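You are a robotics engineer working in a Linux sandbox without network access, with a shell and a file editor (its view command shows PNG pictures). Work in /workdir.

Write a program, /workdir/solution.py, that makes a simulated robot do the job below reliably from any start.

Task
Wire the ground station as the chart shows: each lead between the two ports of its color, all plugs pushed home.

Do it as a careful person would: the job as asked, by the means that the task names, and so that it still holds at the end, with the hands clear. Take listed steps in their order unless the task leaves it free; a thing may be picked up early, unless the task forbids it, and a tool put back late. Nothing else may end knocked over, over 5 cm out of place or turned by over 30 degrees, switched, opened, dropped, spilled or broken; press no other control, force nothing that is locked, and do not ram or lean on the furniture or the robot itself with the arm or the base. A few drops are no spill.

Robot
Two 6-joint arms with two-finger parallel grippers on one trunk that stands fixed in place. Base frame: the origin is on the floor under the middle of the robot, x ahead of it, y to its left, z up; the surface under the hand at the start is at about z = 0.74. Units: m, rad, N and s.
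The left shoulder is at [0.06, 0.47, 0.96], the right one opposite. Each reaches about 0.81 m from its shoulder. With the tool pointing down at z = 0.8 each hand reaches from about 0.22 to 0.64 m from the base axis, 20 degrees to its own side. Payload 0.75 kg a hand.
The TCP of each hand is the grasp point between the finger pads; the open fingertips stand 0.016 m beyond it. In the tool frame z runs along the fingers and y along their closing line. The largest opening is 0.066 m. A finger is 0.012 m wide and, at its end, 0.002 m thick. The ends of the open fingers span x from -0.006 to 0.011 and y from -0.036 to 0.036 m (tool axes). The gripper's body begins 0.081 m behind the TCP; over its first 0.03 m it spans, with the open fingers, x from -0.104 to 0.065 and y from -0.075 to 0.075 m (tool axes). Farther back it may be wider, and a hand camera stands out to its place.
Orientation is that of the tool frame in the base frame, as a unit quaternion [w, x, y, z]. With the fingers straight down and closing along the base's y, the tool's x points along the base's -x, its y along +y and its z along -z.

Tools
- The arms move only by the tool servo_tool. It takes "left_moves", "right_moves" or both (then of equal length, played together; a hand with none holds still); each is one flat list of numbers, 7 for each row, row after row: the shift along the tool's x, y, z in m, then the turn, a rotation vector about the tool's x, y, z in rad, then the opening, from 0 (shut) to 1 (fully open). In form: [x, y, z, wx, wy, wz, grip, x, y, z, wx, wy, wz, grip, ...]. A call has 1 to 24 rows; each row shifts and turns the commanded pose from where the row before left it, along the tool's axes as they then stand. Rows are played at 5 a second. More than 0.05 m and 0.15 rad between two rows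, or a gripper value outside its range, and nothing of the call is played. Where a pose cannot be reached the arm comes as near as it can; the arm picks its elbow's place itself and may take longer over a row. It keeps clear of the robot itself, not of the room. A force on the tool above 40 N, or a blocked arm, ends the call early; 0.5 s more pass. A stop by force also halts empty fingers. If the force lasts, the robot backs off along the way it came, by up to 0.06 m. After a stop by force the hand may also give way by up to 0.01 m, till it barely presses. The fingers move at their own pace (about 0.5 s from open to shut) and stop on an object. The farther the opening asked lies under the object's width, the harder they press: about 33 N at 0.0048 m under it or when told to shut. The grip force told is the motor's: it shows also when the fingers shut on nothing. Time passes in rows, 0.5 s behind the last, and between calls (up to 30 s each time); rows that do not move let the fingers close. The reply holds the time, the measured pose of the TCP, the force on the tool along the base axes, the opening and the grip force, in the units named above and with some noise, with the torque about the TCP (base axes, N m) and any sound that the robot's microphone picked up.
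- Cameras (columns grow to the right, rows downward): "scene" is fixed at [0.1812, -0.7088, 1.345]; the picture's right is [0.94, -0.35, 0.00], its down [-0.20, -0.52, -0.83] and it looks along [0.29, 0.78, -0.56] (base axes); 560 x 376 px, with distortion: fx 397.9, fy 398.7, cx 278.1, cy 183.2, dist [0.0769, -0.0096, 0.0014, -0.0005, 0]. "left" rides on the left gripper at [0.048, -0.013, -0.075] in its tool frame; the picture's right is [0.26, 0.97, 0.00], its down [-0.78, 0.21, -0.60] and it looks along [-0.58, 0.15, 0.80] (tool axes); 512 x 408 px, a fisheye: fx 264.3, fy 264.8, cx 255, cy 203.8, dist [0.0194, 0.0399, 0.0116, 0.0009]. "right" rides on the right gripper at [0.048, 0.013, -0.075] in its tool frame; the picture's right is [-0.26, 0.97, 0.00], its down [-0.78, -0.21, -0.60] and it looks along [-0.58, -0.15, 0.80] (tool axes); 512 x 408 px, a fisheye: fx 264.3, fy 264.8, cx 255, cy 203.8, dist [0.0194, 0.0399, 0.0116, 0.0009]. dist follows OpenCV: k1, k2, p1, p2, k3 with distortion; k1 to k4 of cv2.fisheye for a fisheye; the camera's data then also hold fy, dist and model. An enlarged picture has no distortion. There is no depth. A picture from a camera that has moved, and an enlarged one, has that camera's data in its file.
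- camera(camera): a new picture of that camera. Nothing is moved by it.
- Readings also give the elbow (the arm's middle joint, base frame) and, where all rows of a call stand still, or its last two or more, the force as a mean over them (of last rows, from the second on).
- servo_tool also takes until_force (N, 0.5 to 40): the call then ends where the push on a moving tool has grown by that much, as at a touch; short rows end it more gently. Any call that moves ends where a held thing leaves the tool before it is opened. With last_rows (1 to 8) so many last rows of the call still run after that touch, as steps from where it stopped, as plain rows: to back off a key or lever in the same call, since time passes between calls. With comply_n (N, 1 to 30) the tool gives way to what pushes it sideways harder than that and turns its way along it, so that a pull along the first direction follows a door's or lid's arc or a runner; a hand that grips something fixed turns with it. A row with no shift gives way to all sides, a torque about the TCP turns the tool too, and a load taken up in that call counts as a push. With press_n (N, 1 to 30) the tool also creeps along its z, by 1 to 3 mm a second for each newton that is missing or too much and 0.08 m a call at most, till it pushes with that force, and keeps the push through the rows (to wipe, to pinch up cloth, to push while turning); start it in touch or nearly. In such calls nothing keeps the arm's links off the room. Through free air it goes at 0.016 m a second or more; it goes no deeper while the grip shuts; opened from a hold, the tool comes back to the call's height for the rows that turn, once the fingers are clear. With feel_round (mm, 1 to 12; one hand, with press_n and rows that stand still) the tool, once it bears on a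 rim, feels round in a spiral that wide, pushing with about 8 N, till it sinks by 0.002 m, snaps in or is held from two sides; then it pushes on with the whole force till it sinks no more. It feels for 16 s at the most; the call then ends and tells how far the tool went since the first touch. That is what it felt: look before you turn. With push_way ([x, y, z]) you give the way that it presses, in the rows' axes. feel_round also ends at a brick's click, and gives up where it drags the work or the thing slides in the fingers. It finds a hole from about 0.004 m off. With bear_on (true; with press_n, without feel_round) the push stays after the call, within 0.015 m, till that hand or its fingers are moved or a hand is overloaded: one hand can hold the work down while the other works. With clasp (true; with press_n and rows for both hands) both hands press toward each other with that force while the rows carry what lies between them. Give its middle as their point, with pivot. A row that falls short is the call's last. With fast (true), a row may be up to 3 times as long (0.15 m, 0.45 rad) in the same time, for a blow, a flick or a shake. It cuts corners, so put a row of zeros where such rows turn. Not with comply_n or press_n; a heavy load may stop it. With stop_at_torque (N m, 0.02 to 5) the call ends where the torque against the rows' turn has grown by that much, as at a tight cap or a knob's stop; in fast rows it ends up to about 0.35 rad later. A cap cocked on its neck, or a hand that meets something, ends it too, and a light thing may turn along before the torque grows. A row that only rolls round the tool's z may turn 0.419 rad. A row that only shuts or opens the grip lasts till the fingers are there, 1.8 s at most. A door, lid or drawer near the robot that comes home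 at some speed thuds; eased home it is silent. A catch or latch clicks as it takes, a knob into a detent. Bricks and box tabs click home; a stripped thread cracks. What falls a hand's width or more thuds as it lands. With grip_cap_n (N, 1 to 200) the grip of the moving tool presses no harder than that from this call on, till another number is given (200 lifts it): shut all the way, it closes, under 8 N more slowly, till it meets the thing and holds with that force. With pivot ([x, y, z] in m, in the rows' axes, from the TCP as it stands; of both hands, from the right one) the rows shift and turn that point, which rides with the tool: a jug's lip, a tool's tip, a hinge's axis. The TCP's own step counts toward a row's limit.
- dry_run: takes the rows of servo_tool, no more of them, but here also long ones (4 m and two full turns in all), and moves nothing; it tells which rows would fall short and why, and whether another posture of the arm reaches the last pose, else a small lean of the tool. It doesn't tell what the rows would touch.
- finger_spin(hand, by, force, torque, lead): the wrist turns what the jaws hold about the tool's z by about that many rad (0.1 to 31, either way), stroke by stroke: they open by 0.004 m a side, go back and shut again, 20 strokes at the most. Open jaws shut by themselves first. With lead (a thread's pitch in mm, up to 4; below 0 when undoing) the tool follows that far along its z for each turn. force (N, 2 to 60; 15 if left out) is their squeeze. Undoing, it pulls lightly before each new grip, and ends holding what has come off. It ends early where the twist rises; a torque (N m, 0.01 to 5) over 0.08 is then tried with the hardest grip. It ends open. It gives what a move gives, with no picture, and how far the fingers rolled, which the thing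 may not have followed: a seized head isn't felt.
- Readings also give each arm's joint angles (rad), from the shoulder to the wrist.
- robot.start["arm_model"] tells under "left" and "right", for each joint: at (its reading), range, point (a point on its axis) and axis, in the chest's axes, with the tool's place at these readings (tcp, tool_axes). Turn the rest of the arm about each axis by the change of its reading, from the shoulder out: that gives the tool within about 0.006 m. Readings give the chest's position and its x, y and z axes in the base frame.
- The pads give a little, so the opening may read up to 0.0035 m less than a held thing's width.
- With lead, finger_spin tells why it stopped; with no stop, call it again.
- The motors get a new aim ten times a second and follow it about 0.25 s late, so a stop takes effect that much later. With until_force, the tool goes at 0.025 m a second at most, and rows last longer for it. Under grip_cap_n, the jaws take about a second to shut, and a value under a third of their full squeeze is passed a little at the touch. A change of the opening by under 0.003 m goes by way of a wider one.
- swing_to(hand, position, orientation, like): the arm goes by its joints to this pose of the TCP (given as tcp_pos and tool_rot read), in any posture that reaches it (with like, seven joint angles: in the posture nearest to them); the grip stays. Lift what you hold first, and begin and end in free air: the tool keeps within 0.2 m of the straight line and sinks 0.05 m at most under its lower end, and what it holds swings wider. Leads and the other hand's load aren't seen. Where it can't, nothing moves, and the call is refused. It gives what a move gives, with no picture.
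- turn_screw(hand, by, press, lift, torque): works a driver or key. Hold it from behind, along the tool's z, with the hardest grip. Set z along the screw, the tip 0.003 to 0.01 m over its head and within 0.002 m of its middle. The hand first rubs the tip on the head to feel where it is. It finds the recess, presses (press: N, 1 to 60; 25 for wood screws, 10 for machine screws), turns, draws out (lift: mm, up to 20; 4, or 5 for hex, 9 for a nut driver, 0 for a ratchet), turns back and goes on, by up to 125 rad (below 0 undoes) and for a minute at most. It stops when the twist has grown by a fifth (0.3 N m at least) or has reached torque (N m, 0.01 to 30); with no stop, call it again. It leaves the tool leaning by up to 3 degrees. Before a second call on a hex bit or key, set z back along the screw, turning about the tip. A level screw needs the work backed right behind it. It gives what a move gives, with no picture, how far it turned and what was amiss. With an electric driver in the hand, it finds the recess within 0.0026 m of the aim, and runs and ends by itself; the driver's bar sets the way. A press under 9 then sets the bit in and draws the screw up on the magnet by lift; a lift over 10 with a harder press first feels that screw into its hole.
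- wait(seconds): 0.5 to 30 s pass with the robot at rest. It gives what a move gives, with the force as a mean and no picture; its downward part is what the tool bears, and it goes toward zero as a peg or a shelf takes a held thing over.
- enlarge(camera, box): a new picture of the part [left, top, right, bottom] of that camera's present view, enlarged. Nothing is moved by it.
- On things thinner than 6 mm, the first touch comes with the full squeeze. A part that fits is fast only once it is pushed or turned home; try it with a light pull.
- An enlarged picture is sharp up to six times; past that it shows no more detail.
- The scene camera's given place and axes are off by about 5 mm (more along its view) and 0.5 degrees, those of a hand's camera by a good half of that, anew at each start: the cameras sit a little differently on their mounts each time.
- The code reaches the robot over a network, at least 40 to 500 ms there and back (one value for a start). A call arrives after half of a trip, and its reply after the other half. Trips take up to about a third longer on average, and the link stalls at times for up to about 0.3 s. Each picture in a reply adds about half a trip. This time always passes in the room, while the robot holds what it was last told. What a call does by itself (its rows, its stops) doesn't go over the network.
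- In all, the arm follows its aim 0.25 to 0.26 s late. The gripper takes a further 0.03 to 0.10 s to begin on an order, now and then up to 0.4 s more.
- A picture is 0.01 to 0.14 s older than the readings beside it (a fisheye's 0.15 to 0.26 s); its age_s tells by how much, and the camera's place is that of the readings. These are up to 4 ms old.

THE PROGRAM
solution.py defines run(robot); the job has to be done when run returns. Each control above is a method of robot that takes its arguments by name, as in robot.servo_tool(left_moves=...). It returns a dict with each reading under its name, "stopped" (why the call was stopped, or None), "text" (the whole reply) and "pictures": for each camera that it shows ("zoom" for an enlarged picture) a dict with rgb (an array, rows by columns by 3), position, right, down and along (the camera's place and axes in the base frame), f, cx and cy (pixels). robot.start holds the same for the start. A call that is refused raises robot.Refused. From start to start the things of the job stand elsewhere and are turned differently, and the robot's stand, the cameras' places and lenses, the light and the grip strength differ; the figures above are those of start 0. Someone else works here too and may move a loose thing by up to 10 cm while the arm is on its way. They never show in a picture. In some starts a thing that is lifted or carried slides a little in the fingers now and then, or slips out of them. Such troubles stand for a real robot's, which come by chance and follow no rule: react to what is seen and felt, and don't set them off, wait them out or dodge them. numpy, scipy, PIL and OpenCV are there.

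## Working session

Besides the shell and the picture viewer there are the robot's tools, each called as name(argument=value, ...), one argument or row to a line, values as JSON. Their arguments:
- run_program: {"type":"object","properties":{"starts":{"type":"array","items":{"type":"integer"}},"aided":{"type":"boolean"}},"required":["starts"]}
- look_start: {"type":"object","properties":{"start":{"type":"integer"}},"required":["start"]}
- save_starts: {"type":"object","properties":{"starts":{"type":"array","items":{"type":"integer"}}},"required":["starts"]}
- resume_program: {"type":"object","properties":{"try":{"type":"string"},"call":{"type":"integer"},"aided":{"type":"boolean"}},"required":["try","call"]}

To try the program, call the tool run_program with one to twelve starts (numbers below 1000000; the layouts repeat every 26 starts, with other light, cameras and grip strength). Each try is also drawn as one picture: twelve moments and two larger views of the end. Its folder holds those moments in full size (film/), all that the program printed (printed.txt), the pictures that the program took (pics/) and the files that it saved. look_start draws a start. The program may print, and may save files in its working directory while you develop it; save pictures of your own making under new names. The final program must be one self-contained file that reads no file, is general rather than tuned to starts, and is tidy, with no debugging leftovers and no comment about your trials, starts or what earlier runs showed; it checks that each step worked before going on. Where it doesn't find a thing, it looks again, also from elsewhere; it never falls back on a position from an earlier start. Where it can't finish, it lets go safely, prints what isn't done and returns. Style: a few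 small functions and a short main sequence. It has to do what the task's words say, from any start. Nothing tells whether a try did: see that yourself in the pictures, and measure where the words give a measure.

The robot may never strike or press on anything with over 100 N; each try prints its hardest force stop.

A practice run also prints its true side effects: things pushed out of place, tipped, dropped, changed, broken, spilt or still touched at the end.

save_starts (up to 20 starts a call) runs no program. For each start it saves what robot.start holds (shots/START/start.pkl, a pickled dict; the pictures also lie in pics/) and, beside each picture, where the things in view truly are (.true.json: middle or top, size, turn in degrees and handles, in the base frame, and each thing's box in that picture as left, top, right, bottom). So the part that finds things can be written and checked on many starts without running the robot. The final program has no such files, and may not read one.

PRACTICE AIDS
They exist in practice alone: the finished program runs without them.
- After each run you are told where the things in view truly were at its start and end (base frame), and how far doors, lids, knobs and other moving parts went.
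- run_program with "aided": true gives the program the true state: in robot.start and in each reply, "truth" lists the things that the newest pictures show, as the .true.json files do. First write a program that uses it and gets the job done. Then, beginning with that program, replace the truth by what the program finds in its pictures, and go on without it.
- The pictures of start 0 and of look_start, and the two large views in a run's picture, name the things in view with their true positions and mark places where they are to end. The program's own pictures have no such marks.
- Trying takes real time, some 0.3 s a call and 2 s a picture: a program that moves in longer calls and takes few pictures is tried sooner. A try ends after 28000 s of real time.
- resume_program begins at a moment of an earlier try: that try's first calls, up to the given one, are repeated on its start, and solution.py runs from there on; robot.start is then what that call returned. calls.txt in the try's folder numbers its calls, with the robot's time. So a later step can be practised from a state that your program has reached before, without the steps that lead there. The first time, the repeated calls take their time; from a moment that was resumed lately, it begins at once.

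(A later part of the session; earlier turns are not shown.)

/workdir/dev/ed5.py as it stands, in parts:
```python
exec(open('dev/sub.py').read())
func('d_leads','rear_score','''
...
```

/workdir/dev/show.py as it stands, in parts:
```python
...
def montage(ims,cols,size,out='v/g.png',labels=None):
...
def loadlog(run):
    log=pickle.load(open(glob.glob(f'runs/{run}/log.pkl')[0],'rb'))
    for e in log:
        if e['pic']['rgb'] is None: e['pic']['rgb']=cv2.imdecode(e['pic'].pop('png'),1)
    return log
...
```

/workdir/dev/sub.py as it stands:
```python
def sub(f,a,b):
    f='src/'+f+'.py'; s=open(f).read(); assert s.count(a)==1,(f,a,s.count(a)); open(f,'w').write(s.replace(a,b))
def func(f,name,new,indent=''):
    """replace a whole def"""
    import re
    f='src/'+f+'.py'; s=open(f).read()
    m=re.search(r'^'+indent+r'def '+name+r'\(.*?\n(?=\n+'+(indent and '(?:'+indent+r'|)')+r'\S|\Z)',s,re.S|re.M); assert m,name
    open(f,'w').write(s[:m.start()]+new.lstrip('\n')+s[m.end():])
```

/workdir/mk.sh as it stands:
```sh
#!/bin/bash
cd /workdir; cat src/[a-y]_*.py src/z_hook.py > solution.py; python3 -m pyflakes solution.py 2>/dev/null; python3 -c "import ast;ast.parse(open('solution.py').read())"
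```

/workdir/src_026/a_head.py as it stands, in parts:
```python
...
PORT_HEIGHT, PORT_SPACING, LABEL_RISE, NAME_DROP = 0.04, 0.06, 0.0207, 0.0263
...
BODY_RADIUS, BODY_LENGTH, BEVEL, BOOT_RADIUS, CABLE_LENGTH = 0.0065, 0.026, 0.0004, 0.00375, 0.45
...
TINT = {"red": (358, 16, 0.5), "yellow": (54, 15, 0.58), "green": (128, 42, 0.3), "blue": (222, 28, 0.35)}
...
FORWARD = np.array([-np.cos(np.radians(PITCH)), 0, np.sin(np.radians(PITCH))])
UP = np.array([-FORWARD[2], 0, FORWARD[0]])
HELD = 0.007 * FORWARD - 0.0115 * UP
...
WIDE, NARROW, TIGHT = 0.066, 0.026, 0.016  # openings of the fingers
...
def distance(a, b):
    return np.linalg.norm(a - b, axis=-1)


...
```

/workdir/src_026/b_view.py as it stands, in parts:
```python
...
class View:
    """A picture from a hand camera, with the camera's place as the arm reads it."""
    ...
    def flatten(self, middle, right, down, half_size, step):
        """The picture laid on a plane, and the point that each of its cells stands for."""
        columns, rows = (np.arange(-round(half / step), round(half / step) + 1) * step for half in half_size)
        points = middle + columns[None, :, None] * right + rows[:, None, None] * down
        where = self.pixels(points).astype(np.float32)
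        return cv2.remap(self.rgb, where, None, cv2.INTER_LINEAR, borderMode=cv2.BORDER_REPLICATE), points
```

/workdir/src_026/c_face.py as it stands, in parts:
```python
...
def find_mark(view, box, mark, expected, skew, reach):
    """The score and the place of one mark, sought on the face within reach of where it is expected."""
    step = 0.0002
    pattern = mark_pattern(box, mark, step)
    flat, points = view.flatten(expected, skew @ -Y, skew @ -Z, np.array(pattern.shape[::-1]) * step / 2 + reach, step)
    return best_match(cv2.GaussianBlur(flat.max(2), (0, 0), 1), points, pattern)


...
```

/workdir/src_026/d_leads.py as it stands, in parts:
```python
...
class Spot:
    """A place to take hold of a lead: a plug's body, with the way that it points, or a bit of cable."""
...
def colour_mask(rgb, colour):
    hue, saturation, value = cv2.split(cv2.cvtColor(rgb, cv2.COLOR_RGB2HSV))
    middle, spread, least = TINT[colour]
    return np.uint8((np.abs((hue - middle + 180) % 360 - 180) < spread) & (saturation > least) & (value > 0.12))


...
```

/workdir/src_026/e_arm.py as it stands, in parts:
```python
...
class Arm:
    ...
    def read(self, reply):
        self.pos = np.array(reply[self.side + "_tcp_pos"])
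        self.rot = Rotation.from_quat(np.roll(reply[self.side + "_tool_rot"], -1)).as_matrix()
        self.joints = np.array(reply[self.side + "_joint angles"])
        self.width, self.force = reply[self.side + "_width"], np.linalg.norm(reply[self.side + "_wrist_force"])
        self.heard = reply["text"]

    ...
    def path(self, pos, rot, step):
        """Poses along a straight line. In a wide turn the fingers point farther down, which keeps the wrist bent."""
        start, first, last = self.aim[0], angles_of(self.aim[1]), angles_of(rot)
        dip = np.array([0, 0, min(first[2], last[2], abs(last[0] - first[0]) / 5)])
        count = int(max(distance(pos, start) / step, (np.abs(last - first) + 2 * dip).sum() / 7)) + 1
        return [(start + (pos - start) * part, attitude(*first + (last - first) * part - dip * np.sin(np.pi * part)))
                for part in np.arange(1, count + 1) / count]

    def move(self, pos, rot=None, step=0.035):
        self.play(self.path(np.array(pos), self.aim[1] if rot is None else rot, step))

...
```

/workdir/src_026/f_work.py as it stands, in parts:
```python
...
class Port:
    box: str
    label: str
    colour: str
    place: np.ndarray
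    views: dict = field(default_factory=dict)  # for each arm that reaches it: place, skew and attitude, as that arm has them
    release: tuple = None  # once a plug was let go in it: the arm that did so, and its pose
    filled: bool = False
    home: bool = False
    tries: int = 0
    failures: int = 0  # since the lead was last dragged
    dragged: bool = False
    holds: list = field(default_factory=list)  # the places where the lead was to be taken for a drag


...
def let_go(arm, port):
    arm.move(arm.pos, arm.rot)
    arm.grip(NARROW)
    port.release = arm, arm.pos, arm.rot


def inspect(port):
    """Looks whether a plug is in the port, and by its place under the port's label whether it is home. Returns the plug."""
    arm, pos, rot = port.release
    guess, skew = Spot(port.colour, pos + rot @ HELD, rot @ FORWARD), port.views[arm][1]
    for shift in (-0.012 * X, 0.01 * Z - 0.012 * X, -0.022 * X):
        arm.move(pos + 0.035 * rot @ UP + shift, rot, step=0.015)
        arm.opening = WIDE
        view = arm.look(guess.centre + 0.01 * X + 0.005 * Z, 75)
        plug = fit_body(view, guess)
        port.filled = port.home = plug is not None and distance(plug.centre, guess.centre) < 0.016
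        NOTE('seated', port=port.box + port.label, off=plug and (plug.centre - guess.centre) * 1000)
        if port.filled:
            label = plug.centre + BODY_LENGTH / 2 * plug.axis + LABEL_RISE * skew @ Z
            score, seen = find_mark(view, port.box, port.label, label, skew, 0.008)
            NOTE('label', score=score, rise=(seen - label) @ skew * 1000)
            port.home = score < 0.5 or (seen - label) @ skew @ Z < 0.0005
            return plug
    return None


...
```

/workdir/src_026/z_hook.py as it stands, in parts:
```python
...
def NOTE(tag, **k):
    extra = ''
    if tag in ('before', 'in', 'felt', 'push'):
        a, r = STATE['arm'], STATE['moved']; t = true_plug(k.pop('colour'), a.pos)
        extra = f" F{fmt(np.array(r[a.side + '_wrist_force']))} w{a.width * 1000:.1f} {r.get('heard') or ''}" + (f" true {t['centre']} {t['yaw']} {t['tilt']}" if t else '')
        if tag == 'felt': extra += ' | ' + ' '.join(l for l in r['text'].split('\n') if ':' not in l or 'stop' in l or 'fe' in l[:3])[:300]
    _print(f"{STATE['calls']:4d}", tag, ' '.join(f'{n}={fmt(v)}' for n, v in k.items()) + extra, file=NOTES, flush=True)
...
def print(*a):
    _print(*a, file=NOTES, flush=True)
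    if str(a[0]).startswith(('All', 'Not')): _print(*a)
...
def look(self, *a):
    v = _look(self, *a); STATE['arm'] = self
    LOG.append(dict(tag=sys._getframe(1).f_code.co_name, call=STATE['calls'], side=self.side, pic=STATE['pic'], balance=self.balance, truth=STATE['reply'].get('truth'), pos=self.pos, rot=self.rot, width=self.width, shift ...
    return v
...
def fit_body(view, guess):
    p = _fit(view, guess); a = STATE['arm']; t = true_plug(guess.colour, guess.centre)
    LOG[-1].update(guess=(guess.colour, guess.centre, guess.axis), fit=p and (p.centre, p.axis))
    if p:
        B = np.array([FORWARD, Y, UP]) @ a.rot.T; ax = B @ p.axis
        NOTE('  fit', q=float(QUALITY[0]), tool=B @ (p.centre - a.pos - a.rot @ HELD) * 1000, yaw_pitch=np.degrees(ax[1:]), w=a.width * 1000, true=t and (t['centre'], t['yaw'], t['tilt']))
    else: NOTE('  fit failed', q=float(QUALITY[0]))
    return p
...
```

View /workdir/v/g.png

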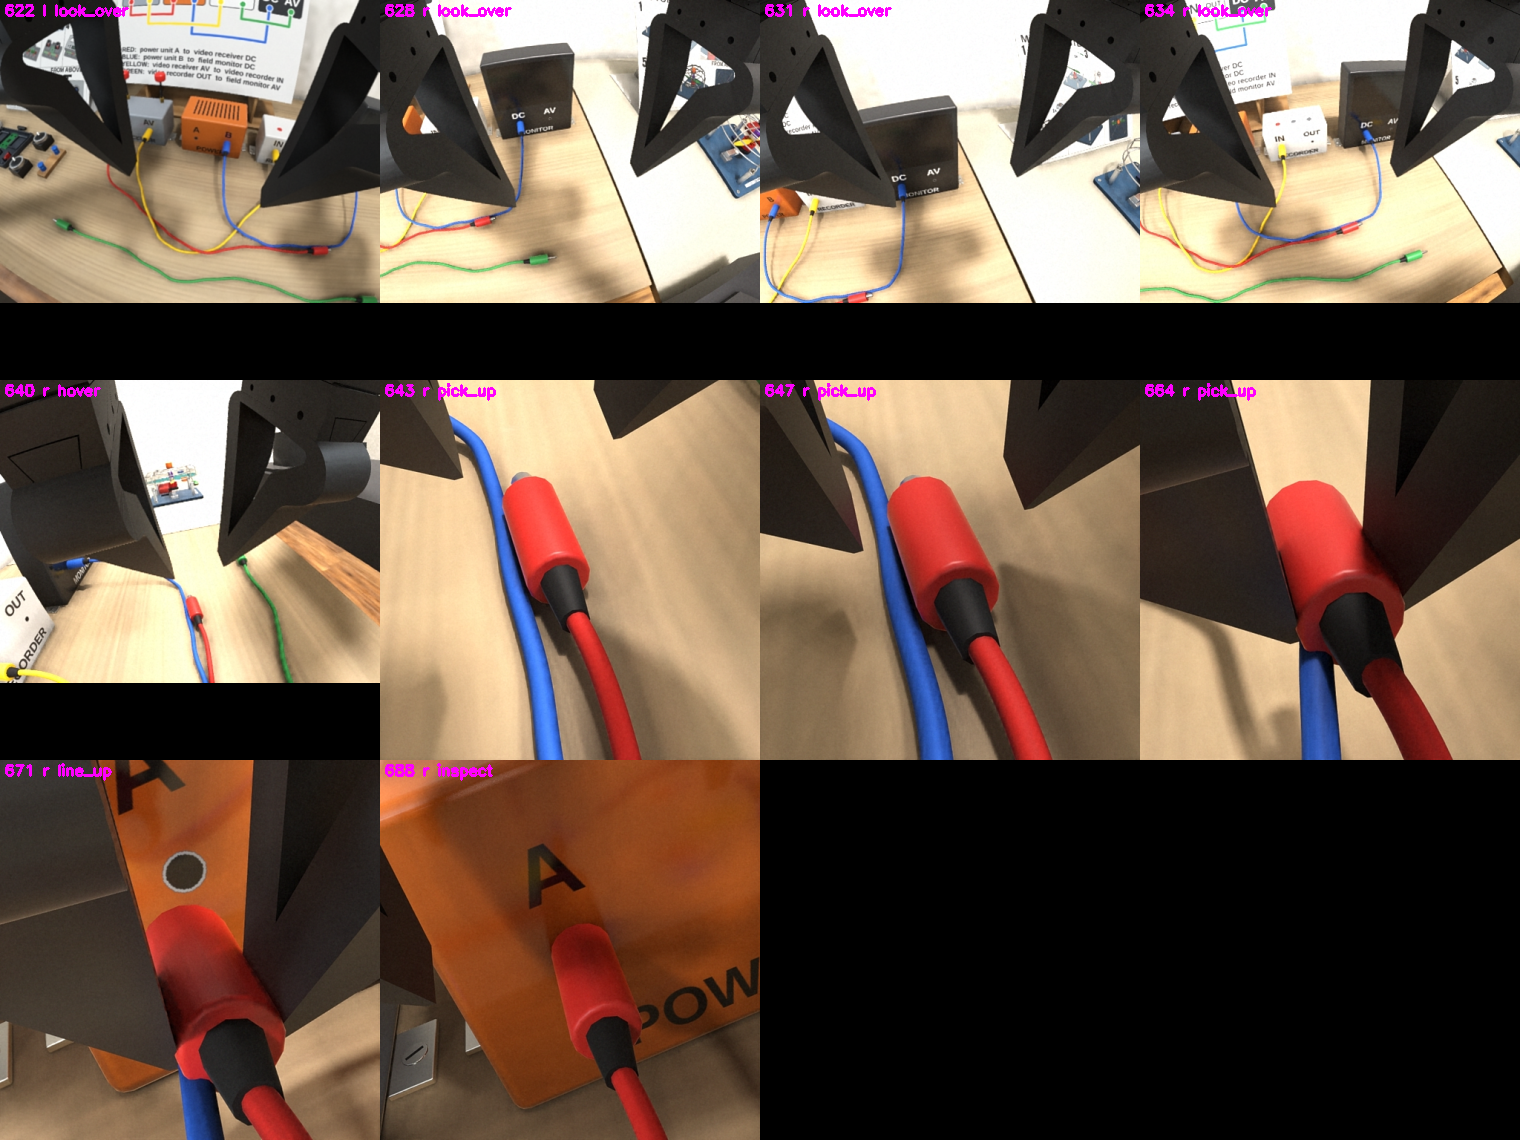

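```bash
cd /workdir && cat dev/l.py && cat > dev/z1.py <<'EOF'
exec(open('dev/l.py').read())
import glob,os
from multiprocessing import Pool
def work(run):
    out=[]; log=loadlog(run)
    for i,e in enumerate(log):
        if e['tag'] in('held_plug','pick_up') and 0.008<e['width']<0.015 and 'guess' in e and i+1<len(log) and log[i+1]['tag']=='line_up':
            c=e['guess'][0]; res=[]
            for k in (e,log[i+1]):
                v=View(k['pic'],k['balance'],k['shift'])
                p=k['pos']+k['rot']@(HELD-0.018*FORWARD-0.005*UP)
                flat,_=v.flatten(p,k['rot']@FORWARD,k['rot']@Y,(0.012,0.008),0.0005)
                res.append({o:colour_mask(flat,o).mean() for o in TINT if o!=c})
            o=max(res[0],key=res[0].get); o2=max(res[1],key=res[1].get)
            out.append((run,e['call'],c,o,res[0][o],o2,res[1][o2],e['pic']['rgb'] if res[0][o]>0.03 else None,log[i+1]['pic']['rgb'] if res[0][o]>0.03 else None))
    return out
if __name__=='__main__':
    with Pool(2) as p: R=sum(p.map(work,[os.path.basename(r) for r in sorted(glob.glob('runs/02[1-7]_*'))]),[])
    print(len(R)); ims=[];lab=[]
    for r in R:
        if r[4]>0.03:
            print(r[:4],round(r[4],2),r[5],round(r[6],2)); ims+=[r[7][::-1,::-1],r[8][::-1,::-1]]; lab+=[f'{r[0][:3]}_{r[0][9:]} {r[1]}',f'{r[4]:.2f} {r[6]:.2f}']
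    montage(ims[:80],10,170,'v/g.png',lab)
EOF
python3 dev/z1.py
```

```text
import sys,pickle,time; sys.path.insert(0,'dev')
import glob
exec(''.join(open(f).read() for f in sorted(glob.glob('src/[a-y]_*.py'))))
from show import montage,loadlog
np.set_printoptions(precision=3,suppress=True,linewidth=200)
def NOTE(*a,**k): pass
553
('021_start1', 347, 'red', 'blue') 0.03 yellow 0.0
('021_start12', 231, 'yellow', 'blue') 0.08 red 0.0
('021_start12', 761, 'red', 'blue') 0.29 yellow 0.0
('021_start12', 1000, 'green', 'red') 0.15 red 0.0
('021_start14', 1244, 'green', 'red') 0.04 yellow 0.0
('021_start18', 420, 'yellow', 'blue') 0.1 red 0.0
('021_start21', 240, 'yellow', 'red') 0.13 red 0.0
('021_start4', 445, 'blue', 'green') 0.12 red 0.0
('022_start32', 227, 'yellow', 'red') 0.26 red 0.0
('022_start35', 1075, 'green', 'yellow') 0.04 red 0.0
('022_start43', 235, 'red', 'yellow') 0.05 yellow 0.0
('022_start48', 266, 'red', 'yellow') 0.12 yellow 0.0
('022_start48', 662, 'yellow', 'red') 0.03 red 0.0
('022_start49', 1736, 'green', 'blue') 0.03 red 0.0
('024_start25', 490, 'yellow', 'blue') 0.07 red 0.0
('024_start26', 595, 'yellow', 'red') 0.19 red 0.0
('024_start31', 646, 'yellow', 'blue') 0.09 red 0.0
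('024_start35', 177, 'yellow', 'red') 0.07 red 0.0
('024_start39', 517, 'blue', 'green') 0.03 red 0.0
('024_start48', 799, 'yellow', 'red') 0.07 red 0.0
('024_start48', 1307, 'blue', 'red') 0.3 red 0.0
('024_start74', 1128, 'green', 'yellow') 0.09 red 0.35
('025_start10', 417, 'red', 'yellow') 0.05 yellow 0.0
('025_start37', 577, 'blue', 'red') 0.05 red 0.0
('025_start38', 1798, 'green', 'blue') 0.11 red 0.0
('025_start49', 620, 'yellow', 'blue') 0.08 red 0.0
('025_start49', 894, 'blue', 'yellow') 0.12 red 0.0
('025_start50', 661, 'blue', 'yellow') 0.06 red 0.0
('025_start7', 1292, 'blue', 'red') 0.29 red 0.0
('025_start74', 442, 'yellow', 'red') 0.08 red 0.0
('025_start74', 1036, 'green', 'blue') 0.12 red 0.0
('026_start100', 526, 'blue', 'red') 0.29 red 0.0
('026_start36', 260, 'red', 'yellow') 0.16 yellow 0.0
('026_start38', 1108, 'blue', 'red') 0.11 red 0.0
('026_start44', 204, 'red', 'yellow') 0.03 yellow 0.0
('026_start44', 692, 'yellow', 'blue') 0.15 red 0.0
('026_start49', 367, 'blue', 'yellow') 0.09 red 0.0
('026_start49', 896, 'green', 'yellow') 0.03 yellow 0.0
('026_start63', 830, 'blue', 'red') 0.32 red 0.0
('026_start64', 984, 'green', 'yellow') 0.07 red 0.0
('026_start71', 674, 'blue', 'green') 0.16 green 0.15
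('026_start75', 367, 'blue', 'yellow') 0.15 red 0.0
('026_start75', 527, 'red', 'blue') 0.1 yellow 0.0
('026_start75', 906, 'green', 'yellow') 0.03 red 0.0
('026_start76', 652, 'blue', 'red') 0.12 red 0.0
('027_start104', 468, 'yellow', 'red') 0.12 red 0.0
('027_start105', 558, 'blue', 'red') 0.3 red 0.0
('027_start106', 605, 'blue', 'red') 0.34 red 0.0
('027_start107', 591, 'blue', 'green') 0.1 red 0.0
('027_start108', 513, 'blue', 'green') 0.1 red 0.0
('027_start108', 594, 'blue', 'red') 0.1 red 0.05
('027_start108', 794, 'blue', 'yellow') 0.15 red 0.0
('027_start110', 173, 'yellow', 'blue') 0.05 red 0.0
('027_start110', 956, 'blue', 'red') 0.27 red 0.06
('027_start111', 637, 'blue', 'red') 0.08 red 0.0
('027_start112', 530, 'blue', 'red') 0.1 red 0.0
('027_start117', 600, 'red', 'blue') 0.09 yellow 0.0
('027_start118', 664, 'red', 'blue') 0.14 blue 0.15
```

View /workdir/v/g.png

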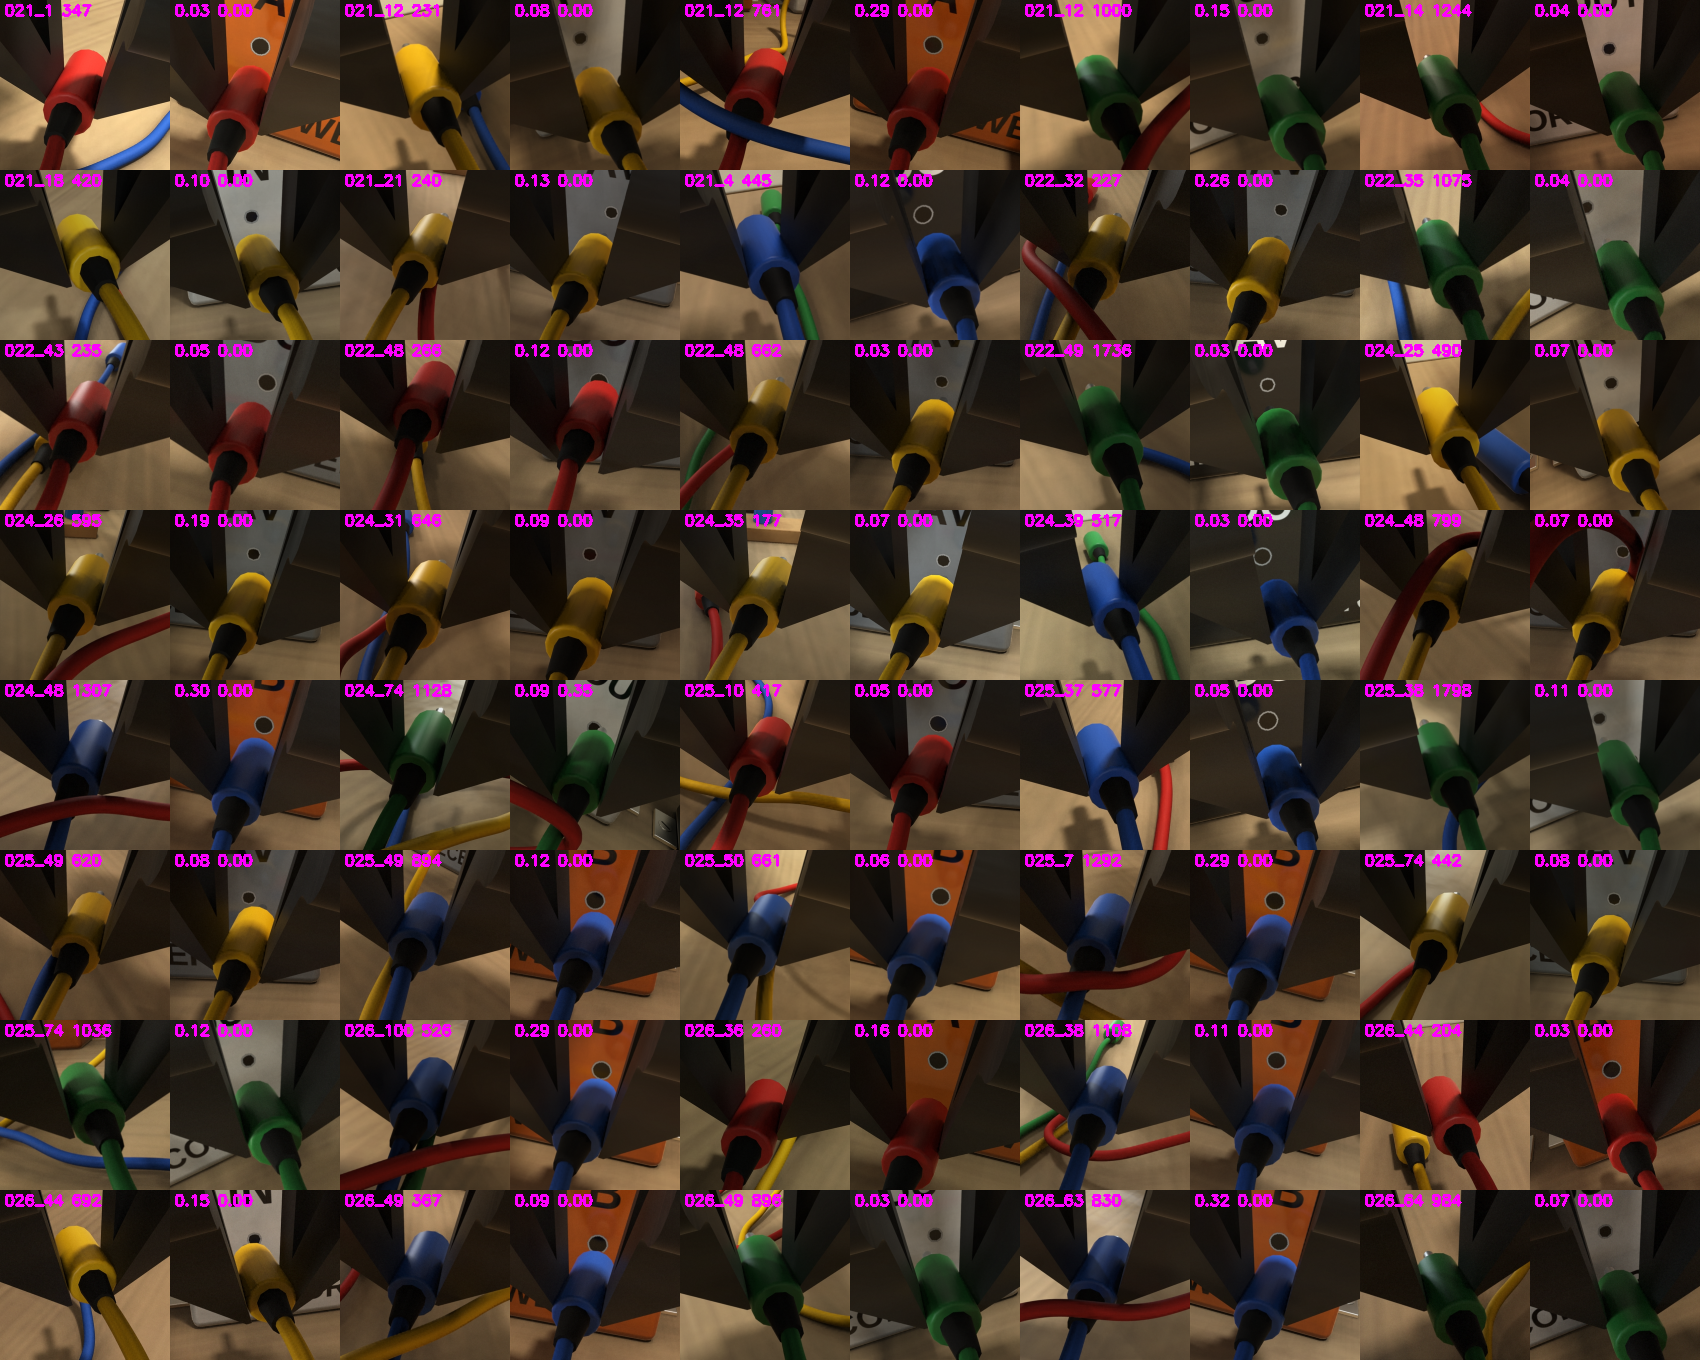

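```bash
cd /workdir && cat > /tmp/ed.py <<'EOF'
exec(open('dev/sub.py').read())
sub('f_work','''    filled: bool = False
''','''    mark: float = None  # how high the label showed over that plug when it had just been pushed home
    filled: bool = False
''')
sub('f_work','''    port.release = arm, arm.pos, arm.rot
''','''    port.release, port.mark = (arm, arm.pos, arm.rot), None
''')
sub('f_work','''            port.home = score < 0.5 or (seen - label) @ skew @ Z < 0.0005
''','''            rise = (seen - label) @ skew @ Z
            if score > 0.5 and port.mark is None:
                port.mark = min(rise, 0.0004)
            port.home = score <= 0.5 or rise < port.mark + 0.0005
''')
EOF
python3 /tmp/ed.py && ./mk.sh && sed -n '/^def let_go/,/^def plug_in/p' src/f_work.py
```

```text
def let_go(arm, port):
    arm.move(arm.pos, arm.rot)
    arm.grip(NARROW)
    port.release, port.mark = (arm, arm.pos, arm.rot), None


def inspect(port):
    """Looks whether a plug is in the port, and by its place under the port's label whether it is home. Returns the plug."""
    arm, pos, rot = port.release
    guess, skew = Spot(port.colour, pos + rot @ HELD, rot @ FORWARD), port.views[arm][1]
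    for shift in (-0.012 * X, 0.01 * Z - 0.012 * X, -0.022 * X):
        arm.move(pos + 0.035 * rot @ UP + shift, rot, step=0.015)
        arm.opening = WIDE
        view = arm.look(guess.centre + 0.01 * X + 0.005 * Z, 75)
        plug = fit_body(view, guess)
        port.filled = port.home = plug is not None and distance(plug.centre, guess.centre) < 0.016
        NOTE('seated', port=port.box + port.label, off=plug and (plug.centre - guess.centre) * 1000)
        if port.filled:
            label = plug.centre + BODY_LENGTH / 2 * plug.axis + LABEL_RISE * skew @ Z
            score, seen = find_mark(view, port.box, port.label, label, skew, 0.008)
            NOTE('label', score=score, rise=(seen - label) @ skew * 1000)
            rise = (seen - label) @ skew @ Z
            if score > 0.5 and port.mark is None:
                port.mark = min(rise, 0.0004)
            port.home = score <= 0.5 or rise < port.mark + 0.0005
            return plug
    return None


def secure(port):
    """Checks the plug in a port. If it stands out, takes it again and pushes it home."""
    plug = inspect(port)
    for _ in range(2):
        if port.filled and not port.home:
            arm, _, rot = port.release
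            arm.opening = NARROW
            for height in (0.02, 0.008, 0):
                arm.settle(plug.centre - rot @ HELD + height * rot @ UP, rot, 0.001)
            arm.grip(0)
            NOTE('again', w=arm.width * 1000)
            push_home(arm, arm.pos - 0.006 * X, rot, port.colour)
            let_go(arm, port)
            plug = inspect(port)


def plug_in(arm, port):
```

```bash
cd /workdir && cat > /tmp/ed.py <<'EOF'
exec(open('dev/sub.py').read())
func('f_work','inspect','''
def inspect(port):
    """Looks whether a plug is in the port, and by its place under the port's label whether it is home. Returns the plug."""
    arm, pos, rot = port.release
    guess, skew = Spot(port.colour, pos + rot @ HELD, rot @ FORWARD), port.views[arm][1]
    for shift in (-0.012 * X, 0.01 * Z - 0.012 * X, -0.022 * X):
        arm.move(pos + 0.035 * rot @ UP + shift, rot, step=0.015)
        arm.opening = WIDE
        view = arm.look(guess.centre + 0.01 * X + 0.005 * Z, 75)
        plug = fit_body(view, guess)
        port.filled = port.home = plug is not None and distance(plug.centre, guess.centre) < 0.016
        NOTE('seated', port=port.box + port.label, off=plug and (plug.centre - guess.centre) * 1000)
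        if port.filled:
            label = plug.centre + BODY_LENGTH / 2 * plug.axis + LABEL_RISE * skew @ Z
            score, seen = find_mark(view, port.box, port.label, label, skew, 0.008)
            NOTE('label', score=score, rise=(seen - label) @ skew * 1000)
            if score > 0.5:
                rise = (seen - label) @ skew @ Z
                port.rise = min(rise, 0.0004) if port.rise is None else port.rise
                port.home = rise < port.rise + 0.0005
                break
    return plug
''')
sub('f_work','    mark: float = None  # how high','    rise: float = None  # how high')
sub('f_work','port.release, port.mark =','port.release, port.rise =')
EOF
python3 /tmp/ed.py && ./mk.sh
```

```text
(no output)
```

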